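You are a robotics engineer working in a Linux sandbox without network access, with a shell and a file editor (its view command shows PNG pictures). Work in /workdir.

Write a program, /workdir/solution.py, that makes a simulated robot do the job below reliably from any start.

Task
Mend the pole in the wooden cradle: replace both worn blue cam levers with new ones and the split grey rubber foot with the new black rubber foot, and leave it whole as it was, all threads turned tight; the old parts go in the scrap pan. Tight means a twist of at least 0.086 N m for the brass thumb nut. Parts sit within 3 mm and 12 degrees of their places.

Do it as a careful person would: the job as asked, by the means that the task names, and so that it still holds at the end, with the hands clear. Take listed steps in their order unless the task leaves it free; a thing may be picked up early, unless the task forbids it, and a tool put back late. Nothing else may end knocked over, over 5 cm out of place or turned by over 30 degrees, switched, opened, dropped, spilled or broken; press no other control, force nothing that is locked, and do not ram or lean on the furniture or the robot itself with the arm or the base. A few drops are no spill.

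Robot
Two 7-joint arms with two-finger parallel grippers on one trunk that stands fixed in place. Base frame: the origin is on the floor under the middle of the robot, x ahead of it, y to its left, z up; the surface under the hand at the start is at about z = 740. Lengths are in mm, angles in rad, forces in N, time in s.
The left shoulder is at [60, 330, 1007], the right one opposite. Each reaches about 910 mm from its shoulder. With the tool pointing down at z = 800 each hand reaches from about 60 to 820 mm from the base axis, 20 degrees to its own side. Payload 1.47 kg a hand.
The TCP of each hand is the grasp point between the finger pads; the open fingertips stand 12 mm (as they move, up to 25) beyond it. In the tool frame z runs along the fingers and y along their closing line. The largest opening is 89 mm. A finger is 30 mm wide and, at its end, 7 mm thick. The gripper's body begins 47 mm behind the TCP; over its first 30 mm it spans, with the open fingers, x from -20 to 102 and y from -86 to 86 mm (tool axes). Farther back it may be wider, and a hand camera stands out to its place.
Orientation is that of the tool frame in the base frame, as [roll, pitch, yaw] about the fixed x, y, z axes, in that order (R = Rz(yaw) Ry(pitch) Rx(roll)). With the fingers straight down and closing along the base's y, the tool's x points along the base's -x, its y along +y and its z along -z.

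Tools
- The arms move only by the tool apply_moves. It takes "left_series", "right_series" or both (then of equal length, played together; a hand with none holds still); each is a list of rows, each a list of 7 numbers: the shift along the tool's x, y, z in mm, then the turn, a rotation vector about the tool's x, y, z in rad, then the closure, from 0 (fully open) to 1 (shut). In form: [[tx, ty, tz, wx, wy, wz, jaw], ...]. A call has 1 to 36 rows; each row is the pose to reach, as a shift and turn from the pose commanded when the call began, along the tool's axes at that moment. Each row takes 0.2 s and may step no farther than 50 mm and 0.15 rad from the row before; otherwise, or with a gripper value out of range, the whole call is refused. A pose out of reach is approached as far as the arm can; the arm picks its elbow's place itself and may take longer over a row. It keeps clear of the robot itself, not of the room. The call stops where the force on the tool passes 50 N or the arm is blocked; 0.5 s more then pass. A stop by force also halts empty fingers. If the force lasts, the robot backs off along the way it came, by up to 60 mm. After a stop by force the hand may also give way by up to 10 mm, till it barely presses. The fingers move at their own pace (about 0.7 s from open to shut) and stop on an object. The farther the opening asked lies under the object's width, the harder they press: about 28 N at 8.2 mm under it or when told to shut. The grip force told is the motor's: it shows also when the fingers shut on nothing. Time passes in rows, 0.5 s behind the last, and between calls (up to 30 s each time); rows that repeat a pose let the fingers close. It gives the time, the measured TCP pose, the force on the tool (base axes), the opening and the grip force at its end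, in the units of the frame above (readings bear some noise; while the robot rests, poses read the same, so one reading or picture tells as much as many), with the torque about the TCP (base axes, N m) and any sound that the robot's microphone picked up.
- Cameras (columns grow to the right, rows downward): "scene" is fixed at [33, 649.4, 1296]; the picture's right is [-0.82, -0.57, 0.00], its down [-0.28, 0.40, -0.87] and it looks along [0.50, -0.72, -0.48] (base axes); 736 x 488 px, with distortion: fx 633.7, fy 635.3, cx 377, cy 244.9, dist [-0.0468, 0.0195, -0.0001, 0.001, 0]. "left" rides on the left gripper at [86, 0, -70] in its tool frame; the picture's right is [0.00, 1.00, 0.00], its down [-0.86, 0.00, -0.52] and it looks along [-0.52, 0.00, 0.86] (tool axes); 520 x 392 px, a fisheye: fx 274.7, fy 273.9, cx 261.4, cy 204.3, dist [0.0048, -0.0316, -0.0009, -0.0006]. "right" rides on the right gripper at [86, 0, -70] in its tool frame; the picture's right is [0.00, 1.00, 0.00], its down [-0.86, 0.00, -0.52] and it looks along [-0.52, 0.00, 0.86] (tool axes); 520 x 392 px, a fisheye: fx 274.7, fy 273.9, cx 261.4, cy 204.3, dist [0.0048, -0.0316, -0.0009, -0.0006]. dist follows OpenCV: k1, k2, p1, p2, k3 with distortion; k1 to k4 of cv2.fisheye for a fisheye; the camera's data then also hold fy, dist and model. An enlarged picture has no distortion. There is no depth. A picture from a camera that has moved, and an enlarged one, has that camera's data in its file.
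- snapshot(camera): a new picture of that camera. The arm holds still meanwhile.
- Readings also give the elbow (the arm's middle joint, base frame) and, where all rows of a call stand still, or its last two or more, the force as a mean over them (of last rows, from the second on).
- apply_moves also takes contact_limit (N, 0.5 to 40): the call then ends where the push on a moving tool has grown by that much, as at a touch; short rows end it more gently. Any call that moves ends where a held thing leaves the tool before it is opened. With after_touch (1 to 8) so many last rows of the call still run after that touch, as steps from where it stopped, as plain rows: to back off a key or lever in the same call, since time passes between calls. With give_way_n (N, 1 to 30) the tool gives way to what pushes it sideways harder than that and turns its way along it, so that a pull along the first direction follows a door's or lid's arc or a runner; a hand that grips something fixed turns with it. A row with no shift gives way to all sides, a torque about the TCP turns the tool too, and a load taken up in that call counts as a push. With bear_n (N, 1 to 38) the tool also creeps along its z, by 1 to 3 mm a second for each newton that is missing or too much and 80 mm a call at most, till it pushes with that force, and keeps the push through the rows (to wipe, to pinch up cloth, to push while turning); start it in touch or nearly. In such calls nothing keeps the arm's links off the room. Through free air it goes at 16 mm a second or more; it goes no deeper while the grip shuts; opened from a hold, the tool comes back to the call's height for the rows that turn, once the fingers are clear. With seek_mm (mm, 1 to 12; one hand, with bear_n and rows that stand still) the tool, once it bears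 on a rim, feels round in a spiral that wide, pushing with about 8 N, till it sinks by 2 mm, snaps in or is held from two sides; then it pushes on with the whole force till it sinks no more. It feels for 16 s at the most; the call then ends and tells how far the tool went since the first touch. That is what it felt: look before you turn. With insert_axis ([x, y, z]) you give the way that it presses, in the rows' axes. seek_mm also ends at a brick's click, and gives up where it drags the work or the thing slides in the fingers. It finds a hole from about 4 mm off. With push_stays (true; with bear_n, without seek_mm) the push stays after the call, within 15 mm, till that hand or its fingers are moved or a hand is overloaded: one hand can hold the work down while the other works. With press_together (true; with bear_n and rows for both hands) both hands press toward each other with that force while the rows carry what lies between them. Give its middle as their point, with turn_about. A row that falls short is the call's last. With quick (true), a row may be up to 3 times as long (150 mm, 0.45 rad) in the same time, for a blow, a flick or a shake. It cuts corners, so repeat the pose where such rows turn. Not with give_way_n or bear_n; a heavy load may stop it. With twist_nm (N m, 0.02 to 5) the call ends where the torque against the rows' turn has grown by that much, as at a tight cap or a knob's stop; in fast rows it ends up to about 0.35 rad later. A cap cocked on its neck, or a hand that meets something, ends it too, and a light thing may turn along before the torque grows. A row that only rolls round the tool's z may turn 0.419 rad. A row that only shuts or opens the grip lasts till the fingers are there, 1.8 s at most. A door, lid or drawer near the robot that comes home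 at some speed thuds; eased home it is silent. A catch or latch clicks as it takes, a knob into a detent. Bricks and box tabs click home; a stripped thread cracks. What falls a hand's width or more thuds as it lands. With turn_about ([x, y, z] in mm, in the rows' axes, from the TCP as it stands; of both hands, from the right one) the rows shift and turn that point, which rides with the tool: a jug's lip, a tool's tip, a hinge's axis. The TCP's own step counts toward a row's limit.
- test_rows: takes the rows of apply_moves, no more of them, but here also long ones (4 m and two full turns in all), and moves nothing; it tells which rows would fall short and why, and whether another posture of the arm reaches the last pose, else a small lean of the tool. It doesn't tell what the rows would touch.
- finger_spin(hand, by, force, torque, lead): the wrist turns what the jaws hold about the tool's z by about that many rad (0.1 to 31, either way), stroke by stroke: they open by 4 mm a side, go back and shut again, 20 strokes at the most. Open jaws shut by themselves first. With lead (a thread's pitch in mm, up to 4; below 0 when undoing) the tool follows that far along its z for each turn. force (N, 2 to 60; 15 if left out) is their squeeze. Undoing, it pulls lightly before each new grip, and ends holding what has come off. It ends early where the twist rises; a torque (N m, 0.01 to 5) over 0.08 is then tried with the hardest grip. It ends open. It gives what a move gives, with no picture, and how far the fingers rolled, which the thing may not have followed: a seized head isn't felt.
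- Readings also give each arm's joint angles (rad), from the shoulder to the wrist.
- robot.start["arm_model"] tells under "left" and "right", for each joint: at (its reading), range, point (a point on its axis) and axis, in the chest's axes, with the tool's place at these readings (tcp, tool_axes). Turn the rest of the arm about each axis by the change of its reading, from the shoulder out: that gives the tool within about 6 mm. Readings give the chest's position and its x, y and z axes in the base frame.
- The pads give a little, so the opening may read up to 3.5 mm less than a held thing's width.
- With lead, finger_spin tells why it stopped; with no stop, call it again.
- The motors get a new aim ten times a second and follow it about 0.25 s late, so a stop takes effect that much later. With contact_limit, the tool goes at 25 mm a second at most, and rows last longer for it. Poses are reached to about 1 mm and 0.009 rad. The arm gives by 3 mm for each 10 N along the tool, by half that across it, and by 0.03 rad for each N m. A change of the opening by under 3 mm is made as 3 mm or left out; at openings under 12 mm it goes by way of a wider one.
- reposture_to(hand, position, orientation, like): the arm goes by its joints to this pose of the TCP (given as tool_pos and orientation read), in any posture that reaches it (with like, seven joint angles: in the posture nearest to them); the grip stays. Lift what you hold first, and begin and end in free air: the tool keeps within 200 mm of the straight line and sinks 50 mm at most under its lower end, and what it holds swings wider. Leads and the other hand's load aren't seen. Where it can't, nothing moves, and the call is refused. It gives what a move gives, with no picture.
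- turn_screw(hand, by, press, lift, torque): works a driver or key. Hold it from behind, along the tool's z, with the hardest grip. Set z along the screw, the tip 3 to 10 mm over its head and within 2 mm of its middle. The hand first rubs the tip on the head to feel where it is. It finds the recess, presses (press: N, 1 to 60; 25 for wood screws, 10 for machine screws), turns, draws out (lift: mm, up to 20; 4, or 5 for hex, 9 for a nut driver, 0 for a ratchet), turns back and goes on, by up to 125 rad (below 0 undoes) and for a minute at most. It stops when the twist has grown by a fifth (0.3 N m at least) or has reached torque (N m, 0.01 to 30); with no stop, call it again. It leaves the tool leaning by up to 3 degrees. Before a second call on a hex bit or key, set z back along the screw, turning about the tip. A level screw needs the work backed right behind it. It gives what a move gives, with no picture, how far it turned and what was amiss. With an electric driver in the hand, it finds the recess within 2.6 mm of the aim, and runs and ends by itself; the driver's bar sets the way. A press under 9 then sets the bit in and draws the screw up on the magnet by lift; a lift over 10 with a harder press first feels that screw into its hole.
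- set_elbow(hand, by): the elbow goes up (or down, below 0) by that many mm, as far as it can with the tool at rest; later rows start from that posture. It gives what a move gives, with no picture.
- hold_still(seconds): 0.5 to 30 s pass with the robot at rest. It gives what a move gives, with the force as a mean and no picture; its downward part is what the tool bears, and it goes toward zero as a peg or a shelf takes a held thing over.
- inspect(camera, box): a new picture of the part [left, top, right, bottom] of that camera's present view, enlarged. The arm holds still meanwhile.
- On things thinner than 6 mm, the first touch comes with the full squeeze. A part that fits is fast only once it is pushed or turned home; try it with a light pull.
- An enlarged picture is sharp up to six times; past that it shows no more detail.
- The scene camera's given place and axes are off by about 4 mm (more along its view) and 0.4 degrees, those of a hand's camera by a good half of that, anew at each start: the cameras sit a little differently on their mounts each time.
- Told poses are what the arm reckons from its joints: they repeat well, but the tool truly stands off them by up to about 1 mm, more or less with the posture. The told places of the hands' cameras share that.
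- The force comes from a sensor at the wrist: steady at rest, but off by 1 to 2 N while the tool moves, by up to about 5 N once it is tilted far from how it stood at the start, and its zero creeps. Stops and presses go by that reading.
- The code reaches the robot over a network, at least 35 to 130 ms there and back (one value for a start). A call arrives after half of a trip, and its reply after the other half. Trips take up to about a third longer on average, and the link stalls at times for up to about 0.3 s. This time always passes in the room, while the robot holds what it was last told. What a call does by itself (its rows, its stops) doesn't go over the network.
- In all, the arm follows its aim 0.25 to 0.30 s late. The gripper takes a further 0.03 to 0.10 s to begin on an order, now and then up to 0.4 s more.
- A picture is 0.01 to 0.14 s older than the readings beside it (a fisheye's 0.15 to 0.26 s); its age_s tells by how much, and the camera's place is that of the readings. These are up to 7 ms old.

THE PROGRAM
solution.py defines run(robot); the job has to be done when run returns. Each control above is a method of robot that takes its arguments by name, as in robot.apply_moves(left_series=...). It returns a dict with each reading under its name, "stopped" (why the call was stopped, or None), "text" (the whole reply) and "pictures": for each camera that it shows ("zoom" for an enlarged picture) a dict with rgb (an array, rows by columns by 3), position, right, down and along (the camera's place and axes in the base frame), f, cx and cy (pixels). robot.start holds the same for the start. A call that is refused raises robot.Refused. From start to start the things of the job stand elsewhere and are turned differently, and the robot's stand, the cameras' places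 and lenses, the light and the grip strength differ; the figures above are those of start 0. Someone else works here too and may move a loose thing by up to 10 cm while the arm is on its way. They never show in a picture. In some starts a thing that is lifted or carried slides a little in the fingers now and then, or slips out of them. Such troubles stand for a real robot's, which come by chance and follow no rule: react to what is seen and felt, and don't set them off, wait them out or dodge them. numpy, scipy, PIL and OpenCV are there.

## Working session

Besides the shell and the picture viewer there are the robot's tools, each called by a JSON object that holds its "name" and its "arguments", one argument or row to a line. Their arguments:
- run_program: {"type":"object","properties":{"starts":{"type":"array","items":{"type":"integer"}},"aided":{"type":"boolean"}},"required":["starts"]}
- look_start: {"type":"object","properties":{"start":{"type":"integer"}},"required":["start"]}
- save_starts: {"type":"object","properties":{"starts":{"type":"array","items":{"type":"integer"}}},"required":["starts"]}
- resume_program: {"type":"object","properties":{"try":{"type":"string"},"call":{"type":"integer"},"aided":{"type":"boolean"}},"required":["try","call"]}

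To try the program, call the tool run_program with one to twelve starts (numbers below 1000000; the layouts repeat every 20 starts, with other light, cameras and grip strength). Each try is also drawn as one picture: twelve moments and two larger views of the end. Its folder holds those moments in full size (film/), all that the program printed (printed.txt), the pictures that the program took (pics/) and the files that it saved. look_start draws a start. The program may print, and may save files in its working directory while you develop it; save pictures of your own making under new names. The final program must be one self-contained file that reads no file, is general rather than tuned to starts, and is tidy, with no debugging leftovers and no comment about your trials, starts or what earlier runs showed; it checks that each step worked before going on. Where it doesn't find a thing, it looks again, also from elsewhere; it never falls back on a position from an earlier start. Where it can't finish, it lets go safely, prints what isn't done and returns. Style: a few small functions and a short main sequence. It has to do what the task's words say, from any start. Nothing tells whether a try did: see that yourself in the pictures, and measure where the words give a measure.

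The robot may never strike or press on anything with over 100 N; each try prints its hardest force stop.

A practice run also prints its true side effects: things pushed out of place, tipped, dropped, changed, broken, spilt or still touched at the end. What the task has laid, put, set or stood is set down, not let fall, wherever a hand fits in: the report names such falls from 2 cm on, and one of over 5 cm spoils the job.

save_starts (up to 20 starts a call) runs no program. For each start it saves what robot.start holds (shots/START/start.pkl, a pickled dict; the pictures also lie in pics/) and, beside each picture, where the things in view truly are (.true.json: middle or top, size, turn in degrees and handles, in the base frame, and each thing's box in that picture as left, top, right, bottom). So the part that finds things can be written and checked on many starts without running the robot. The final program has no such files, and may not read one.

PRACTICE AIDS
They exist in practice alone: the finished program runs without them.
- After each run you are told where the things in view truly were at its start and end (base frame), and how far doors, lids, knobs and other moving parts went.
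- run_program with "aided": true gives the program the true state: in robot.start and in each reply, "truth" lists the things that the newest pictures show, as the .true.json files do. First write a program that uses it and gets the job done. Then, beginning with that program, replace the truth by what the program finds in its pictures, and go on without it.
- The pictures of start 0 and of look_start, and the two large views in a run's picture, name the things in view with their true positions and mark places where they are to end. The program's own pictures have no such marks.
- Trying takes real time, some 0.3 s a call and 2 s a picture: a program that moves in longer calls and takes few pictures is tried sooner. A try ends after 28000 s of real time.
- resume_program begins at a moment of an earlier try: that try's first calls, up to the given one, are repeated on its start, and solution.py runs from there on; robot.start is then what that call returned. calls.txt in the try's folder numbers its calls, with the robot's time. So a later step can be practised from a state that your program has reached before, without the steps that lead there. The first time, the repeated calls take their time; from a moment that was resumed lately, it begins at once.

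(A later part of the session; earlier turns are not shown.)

```bash
cd /workdir && cat src/d_job.py
```

```text
# ---------------------------------------------------------------- the pole and the cameras

def wide_views(left, right):
    """Pictures of the whole bench: those of the start, then new ones from several places."""
    for arm in (left, right):
        yield View(arm.lens, arm.lens_pose[1], arm.mount)
    for y in (150, 400, -100):
        left.travel(np.array([420, y, TABLE + 330]), 0.3)
        yield left.snapshot()


def pair_of_nuts(view, middle):
    """The tops of the two nuts near middle, the one toward the foot first, or None."""
    plan = Plan(view, middle, 100, 0.35)
    rings = [(s, p) for s, p in plan.peaks(plan.ring_scores(NUT_RING), 6, 10) if s > 0.3]
    if not plan.blue().any():
        return None
    levers = plan.points[plan.blue()].mean(0)
    pairs = [(sa + sb, a, b) for sa, a in rings for sb, b in rings
             if abs(apart(a, b) - STUD_SPACING) < 8 and 8 < apart(levers, a + (b - a) * 0.5) < 40 and apart(levers, b) < apart(levers, a)]
    if not pairs:
        return None
    _, a, b = max(pairs, key=lambda pair: pair[0])
    log('nuts', _, a, b, levers)
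    return view.eye + (np.array([a, b]) - view.eye) * STUD_SPACING / apart(a, b)


def find_nuts(left, right):
    """Find the blue levers from afar, and the nuts on them from close by."""
    for view in wide_views(left, right):
        plan = Plan(view, np.array([500, 80, TABLE + 60]), 400, 2)
        area, middle = plan.peaks(cv2.blur(plan.blue().astype(np.float32), (65, 65)) * 130 ** 2)[0]
        if area < 150:
            continue
        middle = plan.points[plan.blue() & (np.linalg.norm(plan.points - middle, axis=2) < 100)].mean(0) + 10 * UP
        for yaw in (0.4, 1.6):
            left.face(middle, yaw, above=130)
            nuts = pair_of_nuts(left.close_up(middle, 95), middle)
            if nuts is not None:
                return nuts
    raise Trouble('the pole was not found')


def solve_mount(sightings, nuts, height_known):
    """The camera's mount and the nuts' tops that agree best with the sightings (view, nut, pixel)."""
    def tops(x):
        return np.column_stack([x[6:10].reshape(2, 2), [x[10]] * 2])

    def misses(x):
        seen = [(View(view.picture, view.tool, x[:6]).pixels(tops(x)[nut])[0] - pixel) * 1000 / view.picture['f']
                for view, nut, pixel in sightings]
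        return np.r_[np.ravel(seen), x[:6] / [4, 3, 5, 0.005, 0.005, 0.005], (apart(*tops(x)) - STUD_SPACING) / 0.05,
                     (x[10] - nuts[0, 2]) / (0.05 if height_known else 10)]

    fit = least_squares(misses, np.r_[np.zeros(6), nuts[:, :2].ravel(), nuts[0, 2]], loss='soft_l1', x_scale='jac')
    log('mount', fit.x[:3], fit.x[3:6] * 1000, tops(fit.x).ravel(), 'rms', fit.fun[:-8].std(), np.abs(fit.fun[:-8]).max())
    return fit.x[:6], tops(fit.x)


def calibrate(arm, nuts, height_known):
    """Look at the nuts from all round, to find both them and how the camera sits on the hand."""
    arm.safe, sightings = nuts[0, 2] + 55, []
    for yaw in (0.4, 1.6, 2.8, 4.0, 3.4, 2.2, 1.0):
        arm.travel(arm.within_reach(nuts.mean(0)), arm.sign * yaw, JAWS)
        view = arm.close_up(nuts.mean(0), 54)
        rings = [find_ring(view, nut, NUT_RING, 10) for nut in nuts]
        sightings += [(view, i, view.pixels(ring)[0]) for i, ring in enumerate(rings) if ring is not None]
        if len(sightings) >= 4:
            arm.mount, found = solve_mount(sightings, nuts, height_known)
            nuts = np.array([at_height(p, nuts[0, 2]) for p in found]) if height_known else found
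        if len(sightings) >= 7:
            arm.pole = Pole(nuts)
            return sightings, nuts
    raise Trouble(f'the {arm.side} camera does not make out the nuts')


def free_spot(arm, along, room, shared=False):
    """A bare spot of the board, with room about it, near this place along the pole. Both arms reach a shared one."""
    wish = arm.pole.at(-70, along, BOARD)
    arm.face(wish, arm.pole.heading - np.pi / 2 + 0.3 * arm.sign, above=190)
    plan = Plan(arm.snapshot(), wish, 240, 2)
    across = arm.pole.local(plan.points)[..., 0]
    bare = (np.abs(slopes(plan.level)).max(2) < 0.07) & plan.seen & (across > -130) & (across < 0)
    _, labels = cv2.connectedComponents(bare.astype(np.uint8), connectivity=4)
    bare &= labels == np.bincount(labels[bare], minlength=1).argmax()
    clearance = cv2.distanceTransform(bare.astype(np.uint8), cv2.DIST_L2, 5) * plan.grain
    for user in (arm, arm.other) if shared else (arm,):
        clearance *= user.reaches(plan.points, 30)
    log_image('free', plan, bare, clearance > room)
    if clearance.max() <= 0.6 * room:
        raise Trouble('there is no room on the board to put a part down')
    cost = np.where(clearance > 0.6 * room, plan.distance + 20 * np.maximum(room - clearance, 0), np.inf)
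    log('spot', arm.pole.local(plan.points.reshape(-1, 3)[cost.argmin()]), clearance.ravel()[cost.argmin()])
    return plan.points.reshape(-1, 3)[cost.argmin()]


def survey(left, right):
    """Find the pole and calibrate both cameras. One touch on the board settles all heights."""
    for arm in (left, right):
        arm.reposture(arm.home, arm.sign * np.pi / 2)
    sightings, nuts = calibrate(left, find_nuts(left, right), False)
    spot = free_spot(left, 40, 25)
    left.travel(spot, np.pi / 2, 0.0)
    if not left.lower(spot[2] + FINGERTIP - 14, near=28):
        raise Trouble('the board is not where it was seen')
    log('board', left.pos[2] - FINGERTIP, spot[2])
    nuts[:, 2] = left.pos[2] - FINGERTIP - BOARD
    left.mount, nuts = solve_mount(sightings, nuts, True)
    left.pole, left.safe = Pole(nuts), nuts[0, 2] + 55
    left.park()
    calibrate(right, nuts, True)


# ---------------------------------------------------------------- loose parts

class Part:
    """A part and where it was last. In the hand it has a width, and its origin is at held in the tool's frame."""

    def __init__(self, kind, place):
        self.kind, self.place, self.width, self.held = kind, place, None, None


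def examine(arm, kind, guess, rests, within=20):
    """How a part of this kind lies near guess, or None."""
    arm.travel(arm.within_reach(guess), opening=JAWS)
    views = arm.look_round(guess, kind.radius + within + 5)
    fits = [kind.locate(views, guess, rest, within) for rest in rests]
    log('examine', kind.name, np.array([fit.score for fit in fits]) * 10, arm.pole.local(guess))
    if kind.hole and rests[0] is kind.rests[0] and fits[0].score > 0.35:
        top = fits[0].at(kind.hole.top)
        ring = locate_ring(views, top, kind.hole.radii, 4)
        log('hole', None if ring is None else ring - top)
        if ring is None:
            fits[0] = fits[0]._replace(score=0.0)
        else:
            rest = UPSIDE_DOWN if kind is NUT and is_countersunk(views, ring) else rests[0]
            log('upside down', rest is UPSIDE_DOWN)
            fits[0] = Fit(fits[0].score + 0.1, fits[0].origin + ring - top, fits[0].yaw, rest)
    fit = max(fits, key=lambda fit: fit.score)
    log('seen', kind.name, fit.score, 'rest', [f is fit for f in fits].index(True), arm.pole.local(fit.origin), 'yaw', wrap(fit.yaw - arm.pole.heading))
    return fit if fit.score > 0.45 else None


def on_pole(arm, fit):
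    return fit is not None and arm.pole.local(fit.origin)[2] > ON_POLE


def is_loose(arm, kind, fit):
    """On the pole or its cradle, only a clear fit of a nut or lever that is off the studs counts as loose."""
    if not on_pole(arm, fit):
        return fit is not None
    return kind.hole and fit.score > 0.55 and all(apart(fit.at(kind.hole.top), arm.pole.stud(i)) > 7 for i in (0, 1))


def likely_places(arm, part):
    """Where the part was last, then whatever looks like it in wide views of the bench, the nearest first."""
    pole, kind = arm.pole, part.kind
    places = [at_height(part.place, pole.origin[2] + LOOSE)]
    yield places[0]
    bench = [pole.at(across, along, LOOSE) for across in (-220, -60, 100) for along in range(-330, 400, 160)]
    lies = [(yaw, rest) for rest in kind.rests for yaw in rest.yaws]
    for middle in sorted(places + bench, key=lambda point: apart(point, places[0])):
        looker = min((arm, arm.other), key=lambda one: apart(one.shoulder, middle))
        looker.face(middle, pole.heading * looker.sign, above=190, opening=JAWS)
        fits, known = kind.fits(looker.snapshot(), middle, lies, 120, 1.2, count=3), len(places)
        for fit in sorted(fits, key=lambda fit: -fit.score):
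            if fit.score > 0.35 and len(places) < known + 3 and min(apart(fit.origin, place) for place in places) > 12:
                log('wide', kind.name, fit.score, pole.local(fit.origin))
                places.append(fit.origin)
                yield fit.origin


def find(arm, part, pan=None):
    """Find the part, or its twin, loose and outside the pan. Gives a hand that reaches it, and its fit."""
    def scrapped(point):
        return pan is not None and apart(point, pan) < PAN_RADIUS - 10

    for place in likely_places(arm, part):
        hand = arm if arm.reaches(place) else arm.other
        if hand.reaches(place) and not scrapped(place):
            fit = examine(hand, part.kind, place, part.kind.rests)
            if is_loose(hand, part.kind, fit) and not scrapped(fit.origin):
                part.place = fit.origin
                return hand, fit
    raise Lost(f'the {part.kind.name} is nowhere to be seen')


def pick(arm, part, fit, grip=None):
    """Grip the part as it lies, from the other way round if the wrist asks for it. True if it is held."""
    point, yaw, width = grip or fit.proper_grip()
    point, opening = point + (FINGERTIP - 13 * (width / JAWS) ** 2.5) * UP, 1.1 * width + 13
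    arm.travel(point, yaw if arm.turns_to(yaw) else yaw + np.pi, opening)
    if arm.lower(point[2]):
        arm.move(arm.aim + UP)
    if arm.pos[2] < point[2] + 5 and 0.6 * width < arm.grip() < 1.15 * width + 2:
        log('picked', part.kind.name, arm.pos - point, arm.read('opening'), width)
        arm.carry(part, fit.origin)
        return True
    log('EVENT missed', part.kind.name, arm.pos - point, arm.read('opening'), width)
    arm.release()
    return False


def lift(arm, way):
    """Lift the gripped part clear. If something holds it back, lower it again and let go. True if it came."""
    start = arm.aim
    if arm.move(start + way * UP, step=1.5, contact_limit=8):
        log('EVENT stays')
        arm.move(start, step=3)
        arm.release()
    return arm.load is not None


def hindrance(pole, grip, misses):
    """How far the open fingers would reach in over the cradle, and more for each like grip that has missed."""
    spread = np.abs(pole.axes.T @ turn('z', grip.yaw))[:2, :2] @ [15, 0.55 * grip.width + 14]
    middle = pole.local(grip.point)[:2]
    alike = [miss for miss in misses if apart(miss.point, grip.point) < 4 and abs(np.sin(miss.yaw - grip.yaw)) < 0.3]
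    return max(0, min(*(middle + spread - CRADLE[0]), *(CRADLE[1] + spread - middle))) + 50 * len(alike)


def set_down(arm, point, yaw, lean=0.0, doubt=10):
    """Put the carried part down on point, whose height is known to within doubt."""
    part = arm.load
    target = point + 8 * UP - tool_axes(yaw, lean) @ part.held
    arm.travel(target, yaw)
    if lean:
        arm.move(lean=lean, rest=1)
    if not arm.lower(target[2] - doubt, near=2 * doubt, force=2.0):
        raise Trouble(f'nothing was felt under the {part.kind.name}')
    log('set down', arm.pos - target)
    arm.release()
    part.place = point
    arm.rise()


def spot_for(arm, kind, near, shared=False):
    return free_spot(arm, arm.pole.local(near)[1], max(32, kind.radius + 8), shared)


def put_aside(arm):
    set_down(arm, spot_for(arm, arm.load.kind, arm.pos), arm.pole.heading * arm.sign)


def take(arm, part, pan=None):
    """Get the part into this hand. One that lies out of its reach is handed over by the board. Unless it is
    bound for the pan, one that lies awkwardly is moved first, and one that has fallen over is tipped upright."""
    if arm.load is part:
        return
    misses = []
    for _ in tries(f'the {part.kind.name} cannot be picked up', 16):
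        hand, fit = find(arm, part, pan)
        grips = [fit.proper_grip(), *fit.makeshift_grips(part.kind)]
        choice = np.argmin([hindrance(hand.pole, grip, misses) + 0.2 * grip.width - 20 * (grip is grips[0]) for grip in grips])
        proper, upright = choice == 0 and hand.turns_to(fit.yaw), fit.rest is part.kind.rests[0]
        ready = hand is arm and (pan is not None or (proper and upright))
        spot = None if ready else spot_for(hand, part.kind, fit.origin, shared=hand is not arm)
        log('choice', choice, np.array([hindrance(hand.pole, grip, misses) for grip in grips]), proper, upright, ready)
        if not (pick(hand, part, fit, grips[choice]) and lift(hand, 14)):
            misses.append(grips[choice])
        elif ready:
            return
        elif pan is None and proper and not upright:
            set_down(hand, spot, hand.pole.heading + np.pi / 2, lean=1.15)
        else:
            set_down(hand, spot, 1.8 * hand.sign + hand.yaw - fit.yaw)


def find_pan(arm):
    """The middle of the scrap pan's rim."""
    for shift in ((0, 0), (-120, 0), (0, -140), (120, 0), (0, 140)):
        middle = arm.pole.at(*np.add(PAN_SIDE, (*shift, 0)))
        arm.face(middle, arm.pole.heading - np.pi, above=230)
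        plan = Plan(arm.snapshot(), middle, 260, 2)
        score, pan = plan.peaks(plan.ring_scores([PAN_RADIUS]))[0]
        log('pan', score, pan)
        if score > 0.55:
            return pan
    raise Trouble('the scrap pan was not found')


def scrap(arm, part, pan, aside):
    """Lay the part in the pan, aside mm from its middle, and see that the pan is still there."""
    for _ in tries(f'the {part.kind.name} does not get into the pan'):
        try:
            take(arm, part, pan)
            floor = pan + arm.pole.axes @ [aside * (np.hypot(*part.held[:2]) + part.width / 2 < 26), 0, -PAN_DEPTH]
            set_down(arm, floor, arm.pole.heading - np.pi, doubt=28)
        except Slipped:
            continue
        except Lost:
            if apart(part.place, pan) < PAN_RADIUS + 40:    # it fell at the pan and lies nowhere else
                return
            raise
        pan = find_pan(arm)
        if apart(part.place, pan) < PAN_RADIUS - 10:
            return


# ---------------------------------------------------------------- studs and nuts

def measure(arm, guess, radii):
    """The middle of the ring under the hand, or None."""
    middle = locate_ring(arm.look_round(guess, 20), guess, radii)
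    log('measured', radii[0], None if middle is None else arm.pole.local(middle))
    return middle


def measure_stud(arm, index):
    """The tip of a bare stud."""
    for attempt in tries('a stud is not to be seen', 3):
        arm.travel(arm.pole.stud(index) + arm.pole.axes @ [-15 * attempt, 0, 0], opening=26)
        tip = measure(arm, arm.pole.stud(index, STUD_TOP), STUD_RING)
        if tip is not None:
            return tip


def nut_on_stud(arm, index):
    """The top of the nut on a stud, or None. The eye of a lever looks alike, but lies lower."""
    if apart(arm.aim, arm.pole.stud(index)) > 5:
        arm.travel(arm.pole.stud(index), opening=26)
    top = measure(arm, arm.pole.stud(index, THREAD / 2), NUT_RING)
    return top if top is not None and arm.pole.local(top)[2] > -6 else None


def put_over_stud(arm, tip, yaw, sink):
    """Lower the carried part till the stud with this tip is sink mm in its hole, and let go. Else put it aside."""
    part, hole = arm.load, arm.load.kind.hole
    top, thickness = part.held + tool_axes(0).T @ part.kind.rests[0].tilt @ hole.top, 2 * hole.top[2]
    hover = tip + (thickness + 10) * UP - tool_axes(yaw) @ (top + [10, 0, 0])
    arm.travel(hover, yaw)
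    arm.move(hover, step=12, rest=2)
    view = arm.close_up(hover + tool_axes(yaw) @ (top + [5, 0, 8]), 22)
    stud, ring = find_ring(view, tip, STUD_RING, 4), find_ring(view, arm.pos + arm.axes @ top, hole.radii, 7)
    if stud is not None and ring is not None:
        sight = (ring - view.eye) / np.linalg.norm(ring - view.eye)
        ring += sight * (sight @ (arm.pos + arm.axes @ top - ring))
        log('in hand', top, arm.axes.T @ (ring - arm.pos) - top, arm.axes.T @ (stud - tip))
        level = arm.pos + stud + thickness * UP - ring
        arm.move(level + 8 * UP, step=12, rest=1)
        arm.trim()
        arm.move(level + 4 * UP, rest=1)
        arm.creep(-UP, sink + 7, 2.5)
        depth = level[2] - arm.pos[2]
        log('over stud', 'miss', arm.axes.T @ (arm.pos - level), 'depth', depth, arm.force)
        if depth > 0.8 * sink - 1.1:
            return arm.release()
        arm.creep(UP, max(depth, 0) + 4, 4.0)
    log('EVENT not over stud')
    return put_aside(arm)


def straddle_nut(arm, top):
    """Bring the open fingers down on both sides of a nut."""
    if arm.aim[2] > top[2] + 25:
        arm.travel(top, STROKE[1], 26)
        if arm.lower(top[2] + 17.3):
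            raise Trouble('the fingers do not get round a nut')


def spin_nut(arm, top, rise):
    """Turn the nut whose top is at top, stroke by stroke, till it should have risen (or sunk) by rise."""
    start, end = STROKE if rise > 0 else STROKE[::-1]
    lead = PITCH * (end - start) / (2 * np.pi) * UP
    straddle_nut(arm, top)
    for count in range(int(np.ceil(rise / lead[2]))):
        point = top + 17.3 * UP + count * lead
        arm.move(point, start, opening=26, twist=0.4, rest=1)
        poses = [(point + share * lead, start + share * (end - start), 0, 0) for share in (0, *np.linspace(0, 1, 8), 1, 1)]
        arm.follow(poses + [(point + lead, end, 0, 26)])


def tighten(arm, top):
    """Turn the nut down to its seat, then on in small steps till twice the twist, read at rest, is well over TIGHT."""
    def is_tight():
        return sum(twist >= TIGHT * (1.5 if len(twists) < 25 else 1.2) for twist in twists) >= 2

    twists = []
    straddle_nut(arm, top)
    for _ in tries('a nut does not turn tight', 12):
        arm.move(top + 17.3 * UP, STROKE[1], opening=26, twist=0.4, rest=1)
        zero = arm.read('wrist_torque')[2]
        arm.grip()
        seated = arm.move(yaw=STROKE[0] + 0.2, twist=0.1, twist_nm=TIGHT)
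        for _ in range(12):
            if seated and not is_tight():
                arm.move(yaw=arm.yaw - 0.04, rest=1)
                twists.append(arm.read('wrist_torque')[2] - zero)
        log('tighten', seated, STROKE[1] - arm.yaw, np.array(twists) * 10)
        arm.release()
        if is_tight():
            return


def take_off_nut(arm, nut, index):
    """Run the nut up its thread till it rises no more, lift it off and put it on the board."""
    spot = free_spot(arm, 35 + 65 * index, 32)
    top = last = seat = nut_on_stud(arm, index)
    if top is None:
        raise Trouble('a nut is not to be seen on its stud')
    for _ in tries('a nut does not come off its stud', 10):
        if top[2] - seat[2] < THREAD - 1.5 or top[2] - last[2] > 0.3:
            spin_nut(arm, top, max(seat[2] + THREAD - top[2], 0.6))
        else:
            with suppress(Slipped):
                lift_nut(arm, nut, top, spot)
        last, top = top, nut_on_stud(arm, index)
        if top is None:
            return


def lift_nut(arm, nut, top, spot):
    """Lift a loose nut and put it on spot. One that is caught on its thread is run in and out again instead."""
    straddle_nut(arm, top)
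    arm.move(top + 17.3 * UP, STROKE[0], twist=0.4, rest=1)
    arm.grip()
    arm.carry(nut, top - 6 * UP)
    arm.creep(UP, 7, 4.0)
    log('nut lifted', arm.force)
    if arm.force[2] > -0.9:
        set_down(arm, spot, STROKE[0])
    else:
        arm.creep(-UP, 7, 0.0)
        arm.release()
        spin_nut(arm, top, -0.9)
        spin_nut(arm, top - 0.9 * UP, 1.9)


def screw_on(arm, nut, index):
    """Put the nut on its stud, run it down onto the lever and turn it tight."""
    tip, top, tight = measure_stud(arm, index), None, False
    for _ in tries('a nut does not go down on its lever', 10):
        height = None if top is None else top[2] - tip[2] + STUD_TOP
        if top is None:
            with suppress(Slipped):
                take(arm, nut)
                put_over_stud(arm, tip, STROKE[1], 12 + STUD_TOP - THREAD)
        elif height > THREAD / 2 and not tight:
            spin_nut(arm, top, 1 - min(height, THREAD))
        elif not tight:
            tighten(arm, top)
            tight = True
        elif height < THREAD / 2:
            return
        top = nut_on_stud(arm, index)


# ---------------------------------------------------------------- levers

def grip_pole(arm, point, yaw):
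    """Shut the fingers on the pole at a point of its axis. True if it is as thick there as the tube or a foot."""
    arm.travel(point, yaw, 45)
    if arm.lower(point[2] + 18, force=4.0):
        raise Trouble(f'the {arm.side} hand does not get round the pole')
    return arm.grip() > 14.5


@contextmanager
def holding(arm, place):
    """Hold the pole meanwhile, so that it stays in its cradle."""
    if not grip_pole(arm, arm.pole.at(*place), arm.pole.heading):
        raise Trouble(f'the {arm.side} hand gets no hold of the pole')
    try:
        yield
    finally:
        arm.release()
        arm.park()


def lever_on_stud(arm, kind, index):
    """The fit of the lever that hangs on a stud, or None."""
    fit = examine(arm, kind, arm.pole.stud(index, LUG), [DROOPING], within=24)
    return fit if on_pole(arm, fit) and apart(fit.at(LEVER_HOLE.top), arm.pole.stud(index)) < 7 else None


def take_off_lever(left, right, lever, index):
    """The left hand lifts a lever off its stud while the right holds the pole, and lays it where both reach."""
    for attempt in tries('a lever does not come off its stud'):
        fit = lever_on_stud(left, lever.kind, index)
        if fit is None and attempt:
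            return
        if fit is None:
            continue
        spot = free_spot(left, -100, 36, shared=True)
        with suppress(Slipped):
            with holding(right, FOOT_GRIP):
                lifted = pick(left, lever, fit) and lift(left, 22)
            if lifted:
                set_down(left, spot, left.pole.heading)


def fit_lever(left, right, lever, index):
    """Put a new lever on a stud, its paddle along the pole."""
    tip, yaw = measure_stud(left, index), left.pole.heading + LEVER_SHUT
    for _ in tries('a new lever does not go onto its stud'):
        with suppress(Slipped):
            take(left, lever)
            put_over_stud(left, tip, yaw, STUD_TOP - LUG)
        fit = lever_on_stud(left, NEW_LEVER, index)
        if fit and abs(wrap(fit.yaw - yaw)) < 0.2:
            return
        if fit:
            take_off_lever(left, right, lever, index)


# ---------------------------------------------------------------- foot

def strain(right, left, direction, way):
    """Move the right hand along the pole by way, the left bearing what would shift the board. True at a snap."""
    start, snapped = right.pos, False
    for _ in range(60):
        force = right.nudge(direction, 3.0)
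        snapped, borne = 'snap' in str(right.reply.get('heard')), left.force @ direction
        if not snapped and (force - borne > 9 or borne > force + 3):
            left.nudge(-direction, np.clip(0.6 * (force - borne - 3), -10, 5) if force > 3 else -0.6 * borne)
            snapped = 'snap' in str(left.reply.get('heard'))
        log('strain', right.force, left.force, (right.pos - start) @ direction, snapped)
        if snapped or (right.pos - start) @ direction > way or force > 43:
            break
    for _ in range(12):
        loaded = max((left, right), key=lambda arm: np.linalg.norm(arm.force))
        if np.linalg.norm(loaded.force) > 3:
            loaded.move(loaded.aim + 0.45 * loaded.force * min(1, 10 / np.linalg.norm(loaded.force)), rest=1)
    log('eased', right.force, left.force)
    return snapped


def foot_on_tip(arm, kind):
    """The fit of the foot that is on the pole's tip, or None."""
    fit = examine(arm, kind, arm.pole.at(*FOOT_SEAT), FOOT_RESTS[:1], within=24)
    return fit if on_pole(arm, fit) else None


def pull_off_foot(left, right, foot):
    """Pull the foot off the tip. It ends in the right hand, unless it has slipped out."""
    along, seat = right.pole.axes[:, 1], foot.place
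    for _ in tries(f'the {foot.kind.name} does not come off', 4):
        with suppress(Slipped), holding(left, TUBE_GRIP):
            if not grip_pole(right, seat - 5 * along, right.pole.heading - np.pi):
                right.release()
                return
            right.carry(foot, seat)
            strain(right, left, -along, 36)
            if (seat - right.pos) @ along > 38:
                return
            right.release()


def push_on_foot(left, right, seat):
    """Push the carried foot onto the tip. True if it snapped home. One that misses the tip is put aside."""
    along, yaw = right.pole.axes[:, 1], right.pole.heading - np.pi
    home = seat - tool_axes(yaw) @ right.load.held
    with holding(left, TUBE_GRIP):
        right.travel(home - 38 * along, yaw)
        right.lower(home[2])
        if not right.move(home - 10 * along, step=2, contact_limit=5):
            snapped = strain(right, left, along, 25)
            log('foot', right.pos - home, snapped)
            right.release()
            right.rise()
            return snapped
        log('EVENT foot misses', right.pos - home)
        right.move(right.aim - 30 * along, step=3)
    put_aside(right)
    return False


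def change_foot(left, right):
    pan, fit = find_pan(right), foot_on_tip(right, OLD_FOOT)
    seat = fit.origin if fit else right.pole.at(*FOOT_SEAT)
    old, new = Part(OLD_FOOT, seat), Part(NEW_FOOT, right.pole.at(*SPARE_FOOT))
    pull_off_foot(left, right, old)
    scrap(right, old, pan, 26)
    for attempt in tries('the new foot does not snap home on the tip'):
        hanging = attempt and foot_on_tip(right, NEW_FOOT)
        if hanging:
            new.place = hanging.origin
            pull_off_foot(left, right, new)
        with suppress(Slipped):
            take(right, new)
            if push_on_foot(left, right, seat):
                log('foot check', foot_on_tip(right, NEW_FOOT) is not None)
                return


def change_levers(left, right):
    pole = left.pole
    nuts = [Part(NUT, pole.stud(index)) for index in (0, 1)]
    for index in (0, 1):
        take_off_nut(left, nuts[index], index)
    for index in (0, 1):
        old = Part(OLD_LEVER, pole.stud(index))
        take_off_lever(left, right, old, index)
        scrap(right, old, find_pan(right), -30 + 24 * index)
    for index in (0, 1):
        fit_lever(left, right, Part(NEW_LEVER, pole.at(*SPARE_LEVERS[index])), index)
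    for index in (0, 1):
        screw_on(left, nuts[index], index)


# ---------------------------------------------------------------- the job

def withdraw(arm):
    """Put down what the hand carries, let go and clear the work."""
    with suppress(Trouble, arm.robot.Refused):
        if arm.load and arm.aim[2] > arm.safe - 5:
            put_aside(arm)
    with suppress(Trouble, arm.robot.Refused):
        if arm.opening == 0:
            arm.release()
        arm.park()


def run(robot):
    left, right = Arm(robot, 'left'), Arm(robot, 'right')
    left.other, right.other = right, left
    to_do = [('finding the pole', survey), ('changing the levers', change_levers), ('changing the foot', change_foot)]
    try:
        while to_do:
            to_do[0][1](left, right)
            to_do.pop(0)
    except (Trouble, robot.Refused) as trouble:
        log_failure(robot, trouble)
        print(f'Not done: {", ".join(name for name, _ in to_do)} ({trouble}).')
    for arm in (right, left):
        withdraw(arm)
```

```bash
cd /workdir && cat src/z_debug.py; echo ------; cat src/t_drop.py; echo ------; cat src/t_rec.py; echo -----; cat src/t_back.py; echo ----; cat tmp/lint.py; echo ----; cat tmp/ev.sh; cat tmp/sh.sh; cat tmp/ed.py; ls runs | tail -30; ls runs/025_start57
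```

```text
import pickle, atexit
_LOG, _VIEWS, _T = open('log.txt', 'w', buffering=1), [], [0, 0]
def _f(x):
    if isinstance(x, (float, np.floating)): return f'{x:.2f}'
    if isinstance(x, np.ndarray): return '[' + ' '.join(f'{v:.1f}' for v in x.ravel()) + ']'
    return str(x)
def log(*a): print(f'{_T[0]:6.1f} v{len(_VIEWS) - 1}', *map(_f, a), file=_LOG)
def log_move(arm, poses, limits):
    r = arm.reply; _T[0] = r['t']
    print(f"{r['t']:6.1f}   ~{arm.side[0]}", _f(arm.pos), 'e', _f(arm.pos - poses[-1][0]), 'y', _f(float(poses[-1][1])), 'F', _f(arm.read('ft_force')), 'op', r[arm.side + '_opening'], len(poses), (r['stopped'] or '')[:260], r.get('heard', ''), 'J', ' '.join(f'{v:.1f}' for v in arm.read('joint angles')), file=_LOG)
    if r.get('heard') or (r['stopped'] and not limits) or 'out of reach' in r['text']: log('EVENT', arm.side, arm.pos, r.get('heard'), r['stopped'], 'out of reach' in r['text'])
def log_view(arm, view):
    _VIEWS.append(dict(side=arm.side, tool=view.tool, pos=arm.pos, mount=arm.mount, pic={k: v for k, v in view.picture.items() if k != 'rgb'}, jpg=cv2.imencode('.png', np.asarray(view.picture['rgb'], np.uint8)[:, :, ::-1])[1]))
    return view
def log_image(name, plan, a, b):
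    im = np.clip(np.exp(plan.level) - 12, 0, 255).astype(np.uint8)[:, :, ::-1].copy(); im[a, 0] = 200; im[b, 2] = 255
    cv2.imwrite(f'{name}_{int(_T[0])}.png', im)
_snap = Arm.snapshot
Arm.snapshot = lambda self: log_view(self, _snap(self))
_close = Arm.close_up
Arm.close_up = lambda self, *a: log_view(self, _close(self, *a))
def log_failure(robot, e):
    import traceback
    where = [f.name for f in traceback.extract_tb(e.__traceback__)][1:]
    log('FAILED', repr(e), where); print('FAILED', where, _T[0])
    for c in ('left', 'right', 'scene'): robot.snapshot(camera=c)
_run = run
def run(robot):
    try: _run(robot)
    finally: pickle.dump(_VIEWS, open('views.pkl', 'wb'))
------


# practice only: let carried parts fall at random
_D = dict(rng=None, at=None, way=0.0, n={})
_P = {"nut": 0.5, "old lever": 0.4, "new lever": 0.5, "old foot": 0.6, "new foot": 0.6}
_carry, _follow = Arm.carry, Arm.follow
def _carry2(self, part, origin):
    if _D['rng'] is None: _D['rng'] = np.random.default_rng(int(np.asarray(self.lens['rgb'], float).sum()) + _SEED)
    _carry(self, part, origin)
    name = part.kind.name
    hit = _D['rng'].random() < _P[name] and _D['n'].get(name, 0) < _MAX
    _D['at'], _D['way'] = (_D['rng'].uniform(28, 150) + (36 if name == 'old foot' else 0) if hit else None), 0.0
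def _follow2(self, poses, **limits):
    if self.load and _D['at'] and poses[-1][3] == 0:
        p = self.aim
        for k, pose in enumerate(poses):
            _D['way'] += np.linalg.norm(pose[0] - p); p = pose[0]
            if _D['way'] > _D['at'] and not limits and len(poses) > 2:
                _D['at'] = None; _D['n'][self.load.kind.name] = _D['n'].get(self.load.kind.name, 0) + 1
                wide = float(self.load.width) + 9
                poses = poses[:k] + [(*pose[:3], wide)] * 2 + [(*pose[:3], 0)] * 2
                break
    return _follow(self, poses, **limits)
Arm.carry, Arm.follow = _carry2, _follow2
_SEED, _MAX = 5, 1
------


# practice only: drop parts on purpose and get them back
def _drop(arm, rng):
    pole = arm.pole
    while True:
        p = pole.at(rng.uniform(-95, 10), rng.uniform(-110, 200), 55)
        if arm.reaches(p, 20): break
    part = arm.load
    arm.travel(p, rng.uniform(0.5, 3.0) * arm.sign)
    arm.move(arm.aim + [*rng.normal(0, 10, 2), 0], opening=float(part.width) + 10)
    part.place, arm.load = arm.pos, None
    log('DROP', part.kind.name, pole.local(arm.pos))

def _practise(left, right):
    rng = np.random.default_rng(int(np.asarray(left.lens['rgb'], float).sum()) + _SEED)
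    survey(left, right)
    pole = left.pole
    nut = Part(NUT, pole.stud(0))
    take_off_nut(left, nut, 0)
    # put the nut back on the stud and take it off again
    if _BACK:
        tip = measure_stud(left, 0) if False else pole.stud(0, STUD_TOP)
        take(left, nut); put_over_stud(left, tip, STROKE[1], 12 + STUD_TOP - THREAD)
        top = nut_on_stud(left, 0)
        if top is not None:
            lift_nut(left, nut, top, free_spot(left, 35, 32) if False else nut.place)
            log('TRIAL back', nut_on_stud(left, 0))
    jobs = [(left, nut), (left, Part(NEW_LEVER, pole.at(*SPARE_LEVERS[0]))), (right, Part(NEW_FOOT, pole.at(*SPARE_FOOT)))]
    for arm, part in jobs:
        for k in range(_N[part.kind.name] + 1):
            t0 = _T[0]
            try:
                for _ in tries('slips'):
                    with suppress(Slipped):
                        take(arm, part); break
                log('TRIAL ok', part.kind.name, k, _T[0] - t0)
                with suppress(Slipped):
                    if k < _N[part.kind.name]: _drop(arm, rng)
                    else: put_aside(arm)
            except Trouble as e:
                log('TRIAL FAILED', part.kind.name, k, e)
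                if arm.load: arm.release()
                arm.rise()
                break

def run(robot):
    left, right = Arm(robot, 'left'), Arm(robot, 'right')
    left.other, right.other = right, left
    try: _practise(left, right)
    except (Trouble, robot.Refused) as e: log_failure(robot, e)
    finally: pickle.dump(_VIEWS, open('views.pkl', 'wb'))
_SEED, _BACK, _N = 1, False, {'nut': 5, 'new lever': 5, 'new foot': 2}
-----


def _pull(arm, top, way=7, force=4.0):
    arm.move(top + 17.3 * UP, STROKE[0], opening=26, twist=0.4, rest=1)
    arm.grip()
    for k in range(int(way / 0.8)):
        f = arm.nudge(UP, 0.8)
        if f > force: break
    print('pulled', (arm.pos - top)[2] - 17.3, arm.force.round(1), arm.read('opening'), _nut(arm, top))
    free = arm.force[2] > -1.0
    if not free:
        arm.move(top + 17.3 * UP, step=1); arm.release(26)
    return free
def _nut(arm, top):
    t = arm.robot.snapshot(camera='left').get('truth', [])
    return [(np.round(x['centre'], 1).tolist(), x['yaw']) for x in t if 'nut' in x['name'] and apart(x['centre'], top) < 10]
def run(robot):
    robot.start['pictures'] = {s: robot.snapshot(camera=s)['pictures'][s] for s in ('left', 'right')}
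    robot.start.setdefault('arm_model', {s: {'point': [[60, 330 * k, 0]]} for s, k in (('left', 1), ('right', -1))})
    left, right = Arm(robot, 'left'), Arm(robot, 'right')
    left.other, right.other = right, left
    left.pole = right.pole = Pole(np.array([[637.2, 145.7, 810.2], [637.0, 220.7, 810.2]])); left.safe = right.safe = 865
    left.opening = 26; right.aim = right.home
    top = left.pole.stud(0, 4.9)
    print(_nut(left, top))
    if _MODE == 0:
        spin_nut(left, top, -0.9); print('down', _nut(left, top))
        spin_nut(left, top - 0.9 * UP, 1.9); print('up', _nut(left, top))
        if _pull(left, top): return
        spin_nut(left, top, -2.5); print('down', _nut(left, top))
        spin_nut(left, top - 2.5 * UP, 3.5); print('up', _nut(left, top))
        if _pull(left, top): return
    if _MODE == 1:
        left.move(top + 17.3 * UP, 1.5, opening=26, twist=0.4, rest=1)
        r = robot.finger_spin(hand='left', by=-10, lead=-0.8); print(r['text'][:700]); print(_nut(left, top))
    if _MODE == 2:
        left.rise(); left.park()
        with holding(right, FOOT_GRIP):
            straddle_nut(left, top)
            _pull(left, top, 12, 8.0)
_MODE = 0
----
import ast,builtins,sys
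t=ast.parse(open('/workdir/solution.py').read())
defs=set(dir(builtins))
for n in ast.walk(t):
    if isinstance(n,(ast.FunctionDef,ast.ClassDef)): defs.add(n.name)
    elif isinstance(n,ast.Name) and isinstance(n.ctx,ast.Store): defs.add(n.id)
    elif isinstance(n,ast.arg): defs.add(n.arg)
    elif isinstance(n,ast.alias): defs.add(n.asname or n.name)
    elif isinstance(n,ast.ExceptHandler) and n.name: defs.add(n.name)
used={n.id for n in ast.walk(t) if isinstance(n,ast.Name) and isinstance(n.ctx,ast.Load)}|{n.attr for n in ast.walk(t) if isinstance(n,ast.Attribute)}
print('undefined',{n.id for n in ast.walk(t) if isinstance(n,ast.Name) and isinstance(n.ctx,ast.Load)}-defs)
top=[x.id for n in t.body if isinstance(n,ast.Assign) for x in ast.walk(n) if isinstance(x,ast.Name) and isinstance(x.ctx,ast.Store)]+[n.name for n in ast.walk(t) if isinstance(n,(ast.FunctionDef,ast.ClassDef))]
print('unused',set(top)-used-{'run','__init__'})
----
for d in runs/$1_start*; do echo == $d; grep -v '~' $d/log.txt | grep -E "FAILED|EVENT|upside down True|foot \[|TRIAL" | grep -vE "examine|choice|wide|(snap|pop) None|click|picked|missed.*XX" | cut -c1-${2:-100}; done
grep -v '~' runs/$1/log.txt | grep -vE " (ring|meeting|strain|mount|spot|hole|examine) " | cut -c1-${2:-120}
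import re
def sub(path, old, new):
    path='/workdir/src/'+path
    s=open(path).read(); assert s.count(old)==1,(path,old,s.count(old)); open(path,'w').write(s.replace(old,new))
def func(path, name, new):
    """replace a top-level function or method by name"""
    path='/workdir/src/'+path
    s=open(path).read()
    m=re.search(r'^( *)def '+name+r'\(.*\n(?:(?:\1 +.*|)\n)*', s, re.M); assert m,name
    body=m.group(0); tail=len(body)-len(body.rstrip('\n'))
    open(path,'w').write(s[:m.start()]+(new.strip('\n')+'\n'*tail if new else '')+s[m.end():])
018_start82
018_start88
018_start97
019_start61
019_start70
020_start46
020_start61
020_start67
020_start88
021_start46
021_start61
021_start72
021_start93
022_start61
023_start48
023_start63
023_start74
023_start95
024_start46
024_start53
024_start61
024_start67
024_start79
024_start88
025_start53
025_start57
025_start62
025_start79
025_start85
025_start90
calls.txt
film
film.png
free_1309.png
free_232.png
free_26.png
free_402.png
free_553.png
free_66.png
free_842.png
free_895.png
log.txt
pics
printed.txt
solution.py
views.pkl
```

```bash
cd /workdir && head -c 1200 runs/025_start57/calls.txt; echo; tail -5 runs/025_start57/calls.txt | cut -c1-300; echo; grep -h "foot check" runs/02*/log.txt runs/019*/log.txt | awk '{print $NF}' | sort | uniq -c; grep -h "seen old foot" runs/01[789]*/log.txt runs/02*/log.txt | awk '{print $6}' | sort | uniq -c | head -40; cat src/t_twist.py; grep -h tighten runs/025*/log.txt | cut -c1-200
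```

```text
1 2.2 s reposture_to
2 4.8 s reposture_to
3 8.2 s apply_moves
4 8.3 s inspect
5 10.0 s apply_moves
6 10.1 s inspect
7 13.0 s apply_moves
8 13.0 s inspect
9 15.9 s apply_moves
10 16.0 s inspect
11 18.9 s apply_moves
12 18.9 s inspect
13 23.6 s apply_moves
14 26.0 s apply_moves
15 26.1 s snapshot
16 29.1 s apply_moves
17 33.2 s apply_moves
18 36.4 s apply_moves
19 38.1 s apply_moves
20 41.3 s apply_moves
21 42.5 s reposture_to
22 47.3 s apply_moves
23 47.4 s inspect
24 51.1 s apply_moves
25 51.1 s inspect
26 54.0 s apply_moves
27 54.1 s inspect
28 57.0 s apply_moves
29 57.0 s inspect
30 61.9 s apply_moves
31 63.5 s reposture_to
32 66.8 s apply_moves
33 66.8 s snapshot
34 68.5 s apply_moves
35 69.7 s apply_moves
36 69.8 s inspect
37 71.8 s apply_moves
38 71.9 s inspect
39 73.9 s apply_moves
40 74.0 s inspect
41 76.9 s apply_moves
42 78.9 s apply_moves
43 81.1 s apply_moves
44 83.3 s apply_moves
45 87.0 s apply_moves
46 89.3 s apply_moves
47 92.7 s apply_moves
48 94.9 s apply_moves
49 98.4 s apply_moves
50 100.6 s apply_moves
51 104.0 s apply_moves
52 106.2 s apply_moves
53 109.7 s apply_moves
54 111.9 s apply_moves
55 115.3 s apply_moves
56 117.5 s apply_moves
57 121.0 s apply_moves
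5
972 1713.6 s inspect
973 1715.7 s apply_moves
974 1715.7 s inspect
975 1721.5 s apply_moves
976 1722.9 s reposture_to

     13 True
      1 0.00
      1 0.25
      2 0.62
      3 0.63
      6 0.64
      5 0.65
      1 0.66
      3 0.67
      1 0.71
      2 0.72
      2 0.73
      1 0.75

def run(robot):
    left, right = Arm(robot, 'left'), Arm(robot, 'right')
    left.get_ready(); right.get_ready()
    T = sorted([np.array(t['centre']) for t in robot.start['truth'] if 'nut' in t['name']], key=lambda p: p[1])
    sightings, nuts = calibrate(left, np.array([at_height(p, 811) for p in T]), True)
    arm = left; top = nuts[0]
    def ny():
        t = robot.snapshot(camera='left')['truth']
        return [x['yaw'] for x in t if 'nut' in x['name'] and apart(x['centre'], top) < 10]
    def tz(): return float(arm.read('wrist_torque')[2])
    def fy(): return wrap(bearing(arm.axes[:, 1]) - np.pi / 2)
    arm.travel(top, 1.0, 26); arm.settle(top + 29 * UP); arm.lower(top[2] + 17.0, 3.0)
    arm.move(rest=2); log('zero', tz(), ny(), [k for k in arm.reply if k.startswith('left')])
    arm.grip(); log('grip', tz(), arm.read('grasp_force'), ny())
    for k in range(10):
        arm.move(yaw=arm.yaw + 0.05, rest=1); log('undo', fy(), tz(), ny() if k % 2 else '')
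    arm.move(yaw=2.5, rest=1); log('undone', fy(), tz(), ny())
    arm.release(26); arm.move(yaw=2.8, rest=1); arm.grip()
    stopped = arm.move(yaw=0.3, twist=0.07, twist_nm=0.11); log('twist', stopped, fy(), tz(), ny(), arm.reply['stopped'])
    arm.move(rest=2); log('rest', fy(), tz(), ny())
    arm.release(26); log('open', tz(), ny()); arm.move(yaw=2.8, twist=0.4, rest=1); arm.grip(); log('grip', fy(), tz(), ny())
    stopped = arm.move(yaw=0.3, twist=0.07, twist_nm=0.11); log('twist', stopped, fy(), tz(), ny())
    arm.release(26); arm.move(yaw=2.8, twist=0.4, rest=1); log('open', tz()); arm.grip(); log('grip', fy(), tz(), ny())
    out = []
    for k in range(24):
        arm.move(yaw=arm.yaw - 0.04, rest=1); out.append(f"{tz():.2f}" + (str(ny()) if k % 4 == 3 else '') + str(arm.reply.get('heard', '')))
    log('more', *out)
    arm.release(26); arm.move(yaw=1.0, twist=0.4, rest=1); arm.grip(); out = []
    for k in range(12):
        arm.move(yaw=arm.yaw + 0.04, rest=1); out.append(f"{tz():.2f}" + (str(ny()) if k % 4 == 3 else ''))
    log('undo', *out)
    arm.release(26); arm.rise()
 990.7 v98 tighten False 2.30 []
1000.4 v98 tighten False 2.30 []
1013.3 v98 tighten True 0.69 [0.6 0.7 0.8 1.0 1.2 1.4 1.5]
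1165.0 v114 tighten False 2.30 []
1174.6 v114 tighten False 2.30 []
1183.2 v114 tighten True 0.55 [1.3 1.5]
1162.8 v113 tighten False 2.30 []
1172.9 v113 tighten False 2.30 []
1192.3 v113 tighten True 0.97 [0.8 0.6 0.7 0.6 0.4 0.3 0.1 0.6 0.8 0.8 1.2 1.4]
1204.2 v113 tighten True 0.28 [0.8 0.6 0.7 0.6 0.4 0.3 0.1 0.6 0.8 0.8 1.2 1.4 0.9 0.8 0.4 0.5 1.1 1.1 1.3]
1473.5 v148 tighten False 2.30 []
1484.0 v148 tighten False 2.30 []
1494.3 v148 tighten False 2.30 []
1506.8 v148 tighten True 1.01 [0.7 0.8 1.0 1.3 1.4]
1115.9 v102 tighten False 2.30 []
1126.2 v102 tighten False 2.30 []
1136.1 v102 tighten False 2.30 []
1155.3 v102 tighten True 1.14 [0.8 0.7 0.7 0.3 0.4 0.9 1.0 1.2 1.2 1.5 1.8]
1383.7 v131 tighten False 2.30 []
1393.8 v131 tighten False 2.30 []
1407.5 v131 tighten True 0.89 [0.7 0.9 1.2 1.4 1.2 1.5]
1043.0 v108 tighten False 2.30 []
1052.7 v108 tighten False 2.30 []
1062.5 v108 tighten False 2.30 []
1076.4 v108 tighten True 1.10 [0.8 1.0 1.2 1.0 1.8 1.2 1.7]
1226.2 v124 tighten False 2.30 []
1236.0 v124 tighten False 2.30 []
1250.9 v124 tighten True 0.67 [0.4 0.3 0.7 0.7 0.8 0.9 1.1 1.4 1.4]
1046.5 v101 tighten False 2.30 []
1056.7 v101 tighten False 2.30 []
1066.8 v101 tighten False 2.30 []
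1079.2 v101 tighten True 0.90 [0.9 0.9 1.3 1.2 1.5]
1228.7 v117 tighten False 2.30 []
1238.9 v117 tighten False 2.30 []
1249.2 v117 tighten False 2.30 []
1267.7 v117 tighten True 1.10 [1.1 1.3 0.9 1.0 1.0 0.8 0.6 0.4 0.6 0.7 1.5]
1040.1 v96 tighten False 2.30 []
1049.7 v96 tighten False 2.30 []
1068.4 v96 tighten True 1.05 [0.7 0.4 0.4 0.3 0.3 0.5 0.7 0.7 0.8 1.1 1.6 1.6]
1276.9 v124 tighten False 2.30 []
1286.5 v124 tighten False 2.30 []
1296.2 v124 tighten False 2.30 []
1309.2 v124 tighten True 0.90 [1.0 1.1 1.0 1.1 1.5 1.5]
```

```bash
cd /workdir && cat src/a_core.py src/b_vision.py src/c_arm.py src/d_job.py | grep -vE '^\s*log(_move|_image|_failure)?\(' | awk 'length>120{print length": "$0}'; sh tmp/ev.sh 025 110
```

```text
121: SPARE_LEVERS, SPARE_FOOT = [(-78.0, 183.0, LOOSE), (-78.0, 283.0, LOOSE)], (-78.0, -35.0, LOOSE)   # first places to look
128:         meetings = [(max(apart(view.slide(ring, crossing(group)[2]), crossing(group)) for view, ring in group), crossing(group))
135:             clear = [(view, one.origin) for view, one in zip(views, best) if one.score >= 0.6 * np.median([one.score for one in best])]
121: NUT_RESTS = [Rest(np.eye(3), (0, 0, -1.7), 15.5, ANY_YAW), Rest(turn('y', -np.pi / 2), (-9, 0, -6.7), 15.5, HALF_CIRCLE)]
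124:         self.reply = self.other.reply = self.robot.apply_moves(**{self.side + '_series': np.array(rows).tolist()}, **limits)
121:         """Go that way in small steps. True if the force against them passed force first, and giving way did not help."""
124:         return any(all(self.nudge(direction, step) > force for step in (0.8, 0, 0)) for _ in range(int(np.ceil(way / 0.8))))
138:              if abs(apart(a, b) - STUD_SPACING) < 8 and 8 < apart(levers, a + (b - a) * 0.5) < 40 and apart(levers, b) < apart(levers, a)]
127:         choice = np.argmin([hindrance(hand.pole, grip, misses) + 0.2 * grip.width - 20 * (grip is grips[0]) for grip in grips])
123:         poses = [(point + share * lead, start + share * (end - start), 0, 0) for share in (0, *np.linspace(0, 1, 8), 1, 1)]
== runs/025_start53
 205.5 v19 EVENT left [439.7 68.3 865.0] thud None False
 205.5 v19 EVENT SLIPPED nut [-46.1 22.8 54.7]
 675.4 v65 EVENT SLIPPED new lever [-69.5 201.8 36.9]
1335.4 v125 foot [0.7 0.6 1.2] True
== runs/025_start57
 446.4 v39 EVENT SLIPPED old lever [-29.3 -21.7 54.8]
 483.5 v46 EVENT missed old lever [0.5 0.2 36.5] [18.4] 5.50
 796.5 v78 EVENT SLIPPED new lever [-57.7 270.6 55.0]
 888.4 v92 EVENT left [472.9 442.0 918.1] None None True
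 888.4 v92 EVENT unwind left [-10.3 -3.1 -26.1] [2.8 0.1 -3.1 2.3 0.0 0.9 -3.1]
1244.4 v122 EVENT SLIPPED nut [-69.6 99.6 4.3]
1276.1 v128 EVENT left [527.7 173.1 865.1] None stopped in row 5 (left hand): the held thing left the tool; th
1276.1 v128 EVENT SLIPPED nut [-9.4 78.0 54.9]
1297.2 v134 EVENT missed nut [0.4 0.6 31.8] [29.5] 15.50
1586.8 v155 EVENT SLIPPED old foot [11.8 -198.4 54.8]
1699.3 v166 foot [-0.3 0.2 1.5] True
== runs/025_start62
 605.5 v51 EVENT SLIPPED old lever [-4.4 80.4 54.9]
 787.2 v69 EVENT SLIPPED new lever [-38.2 140.3 54.3]
1190.5 v111 EVENT missed nut [0.1 0.1 -0.4] [0.0] 15.50
1230.8 v118 EVENT left [567.6 140.9 865.0] thud None False
1230.8 v118 EVENT SLIPPED nut [-18.6 97.2 55.1]
1490.5 v138 EVENT SLIPPED old foot [7.5 -264.8 54.8]
1599.0 v145 foot [-0.9 2.3 -0.1] True
== runs/025_start79
 575.6 v51 EVENT SLIPPED old lever [-4.0 82.5 55.0]
 704.7 v69 EVENT SLIPPED new lever [-54.7 170.2 54.8]
 904.8 v95 EVENT SLIPPED nut [-70.0 35.6 21.5]
1327.8 v131 EVENT SLIPPED old foot [5.9 -197.3 55.0]
1426.5 v138 foot [-0.3 1.1 1.3] True
== runs/025_start85
 504.2 v46 EVENT SLIPPED old lever [-67.1 -120.9 55.3]
 820.6 v78 EVENT SLIPPED new lever [-30.0 210.6 54.7]
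1347.7 v124 EVENT SLIPPED old foot [-2.3 -227.4 55.5]
1476.2 v137 foot [-1.4 0.2 1.4] True
== runs/025_start90
 585.2 v51 EVENT SLIPPED old lever [-3.8 82.4 55.0]
1105.8 v105 EVENT left [465.0 145.8 865.0] None stopped in row 4 (left hand): the held thing left the tool; th
1105.8 v105 EVENT SLIPPED nut [-71.6 100.5 54.5]
1136.2 v111 EVENT SLIPPED nut [-71.3 101.1 38.3]
1465.4 v135 foot [0.8 0.7 0.7] True
```

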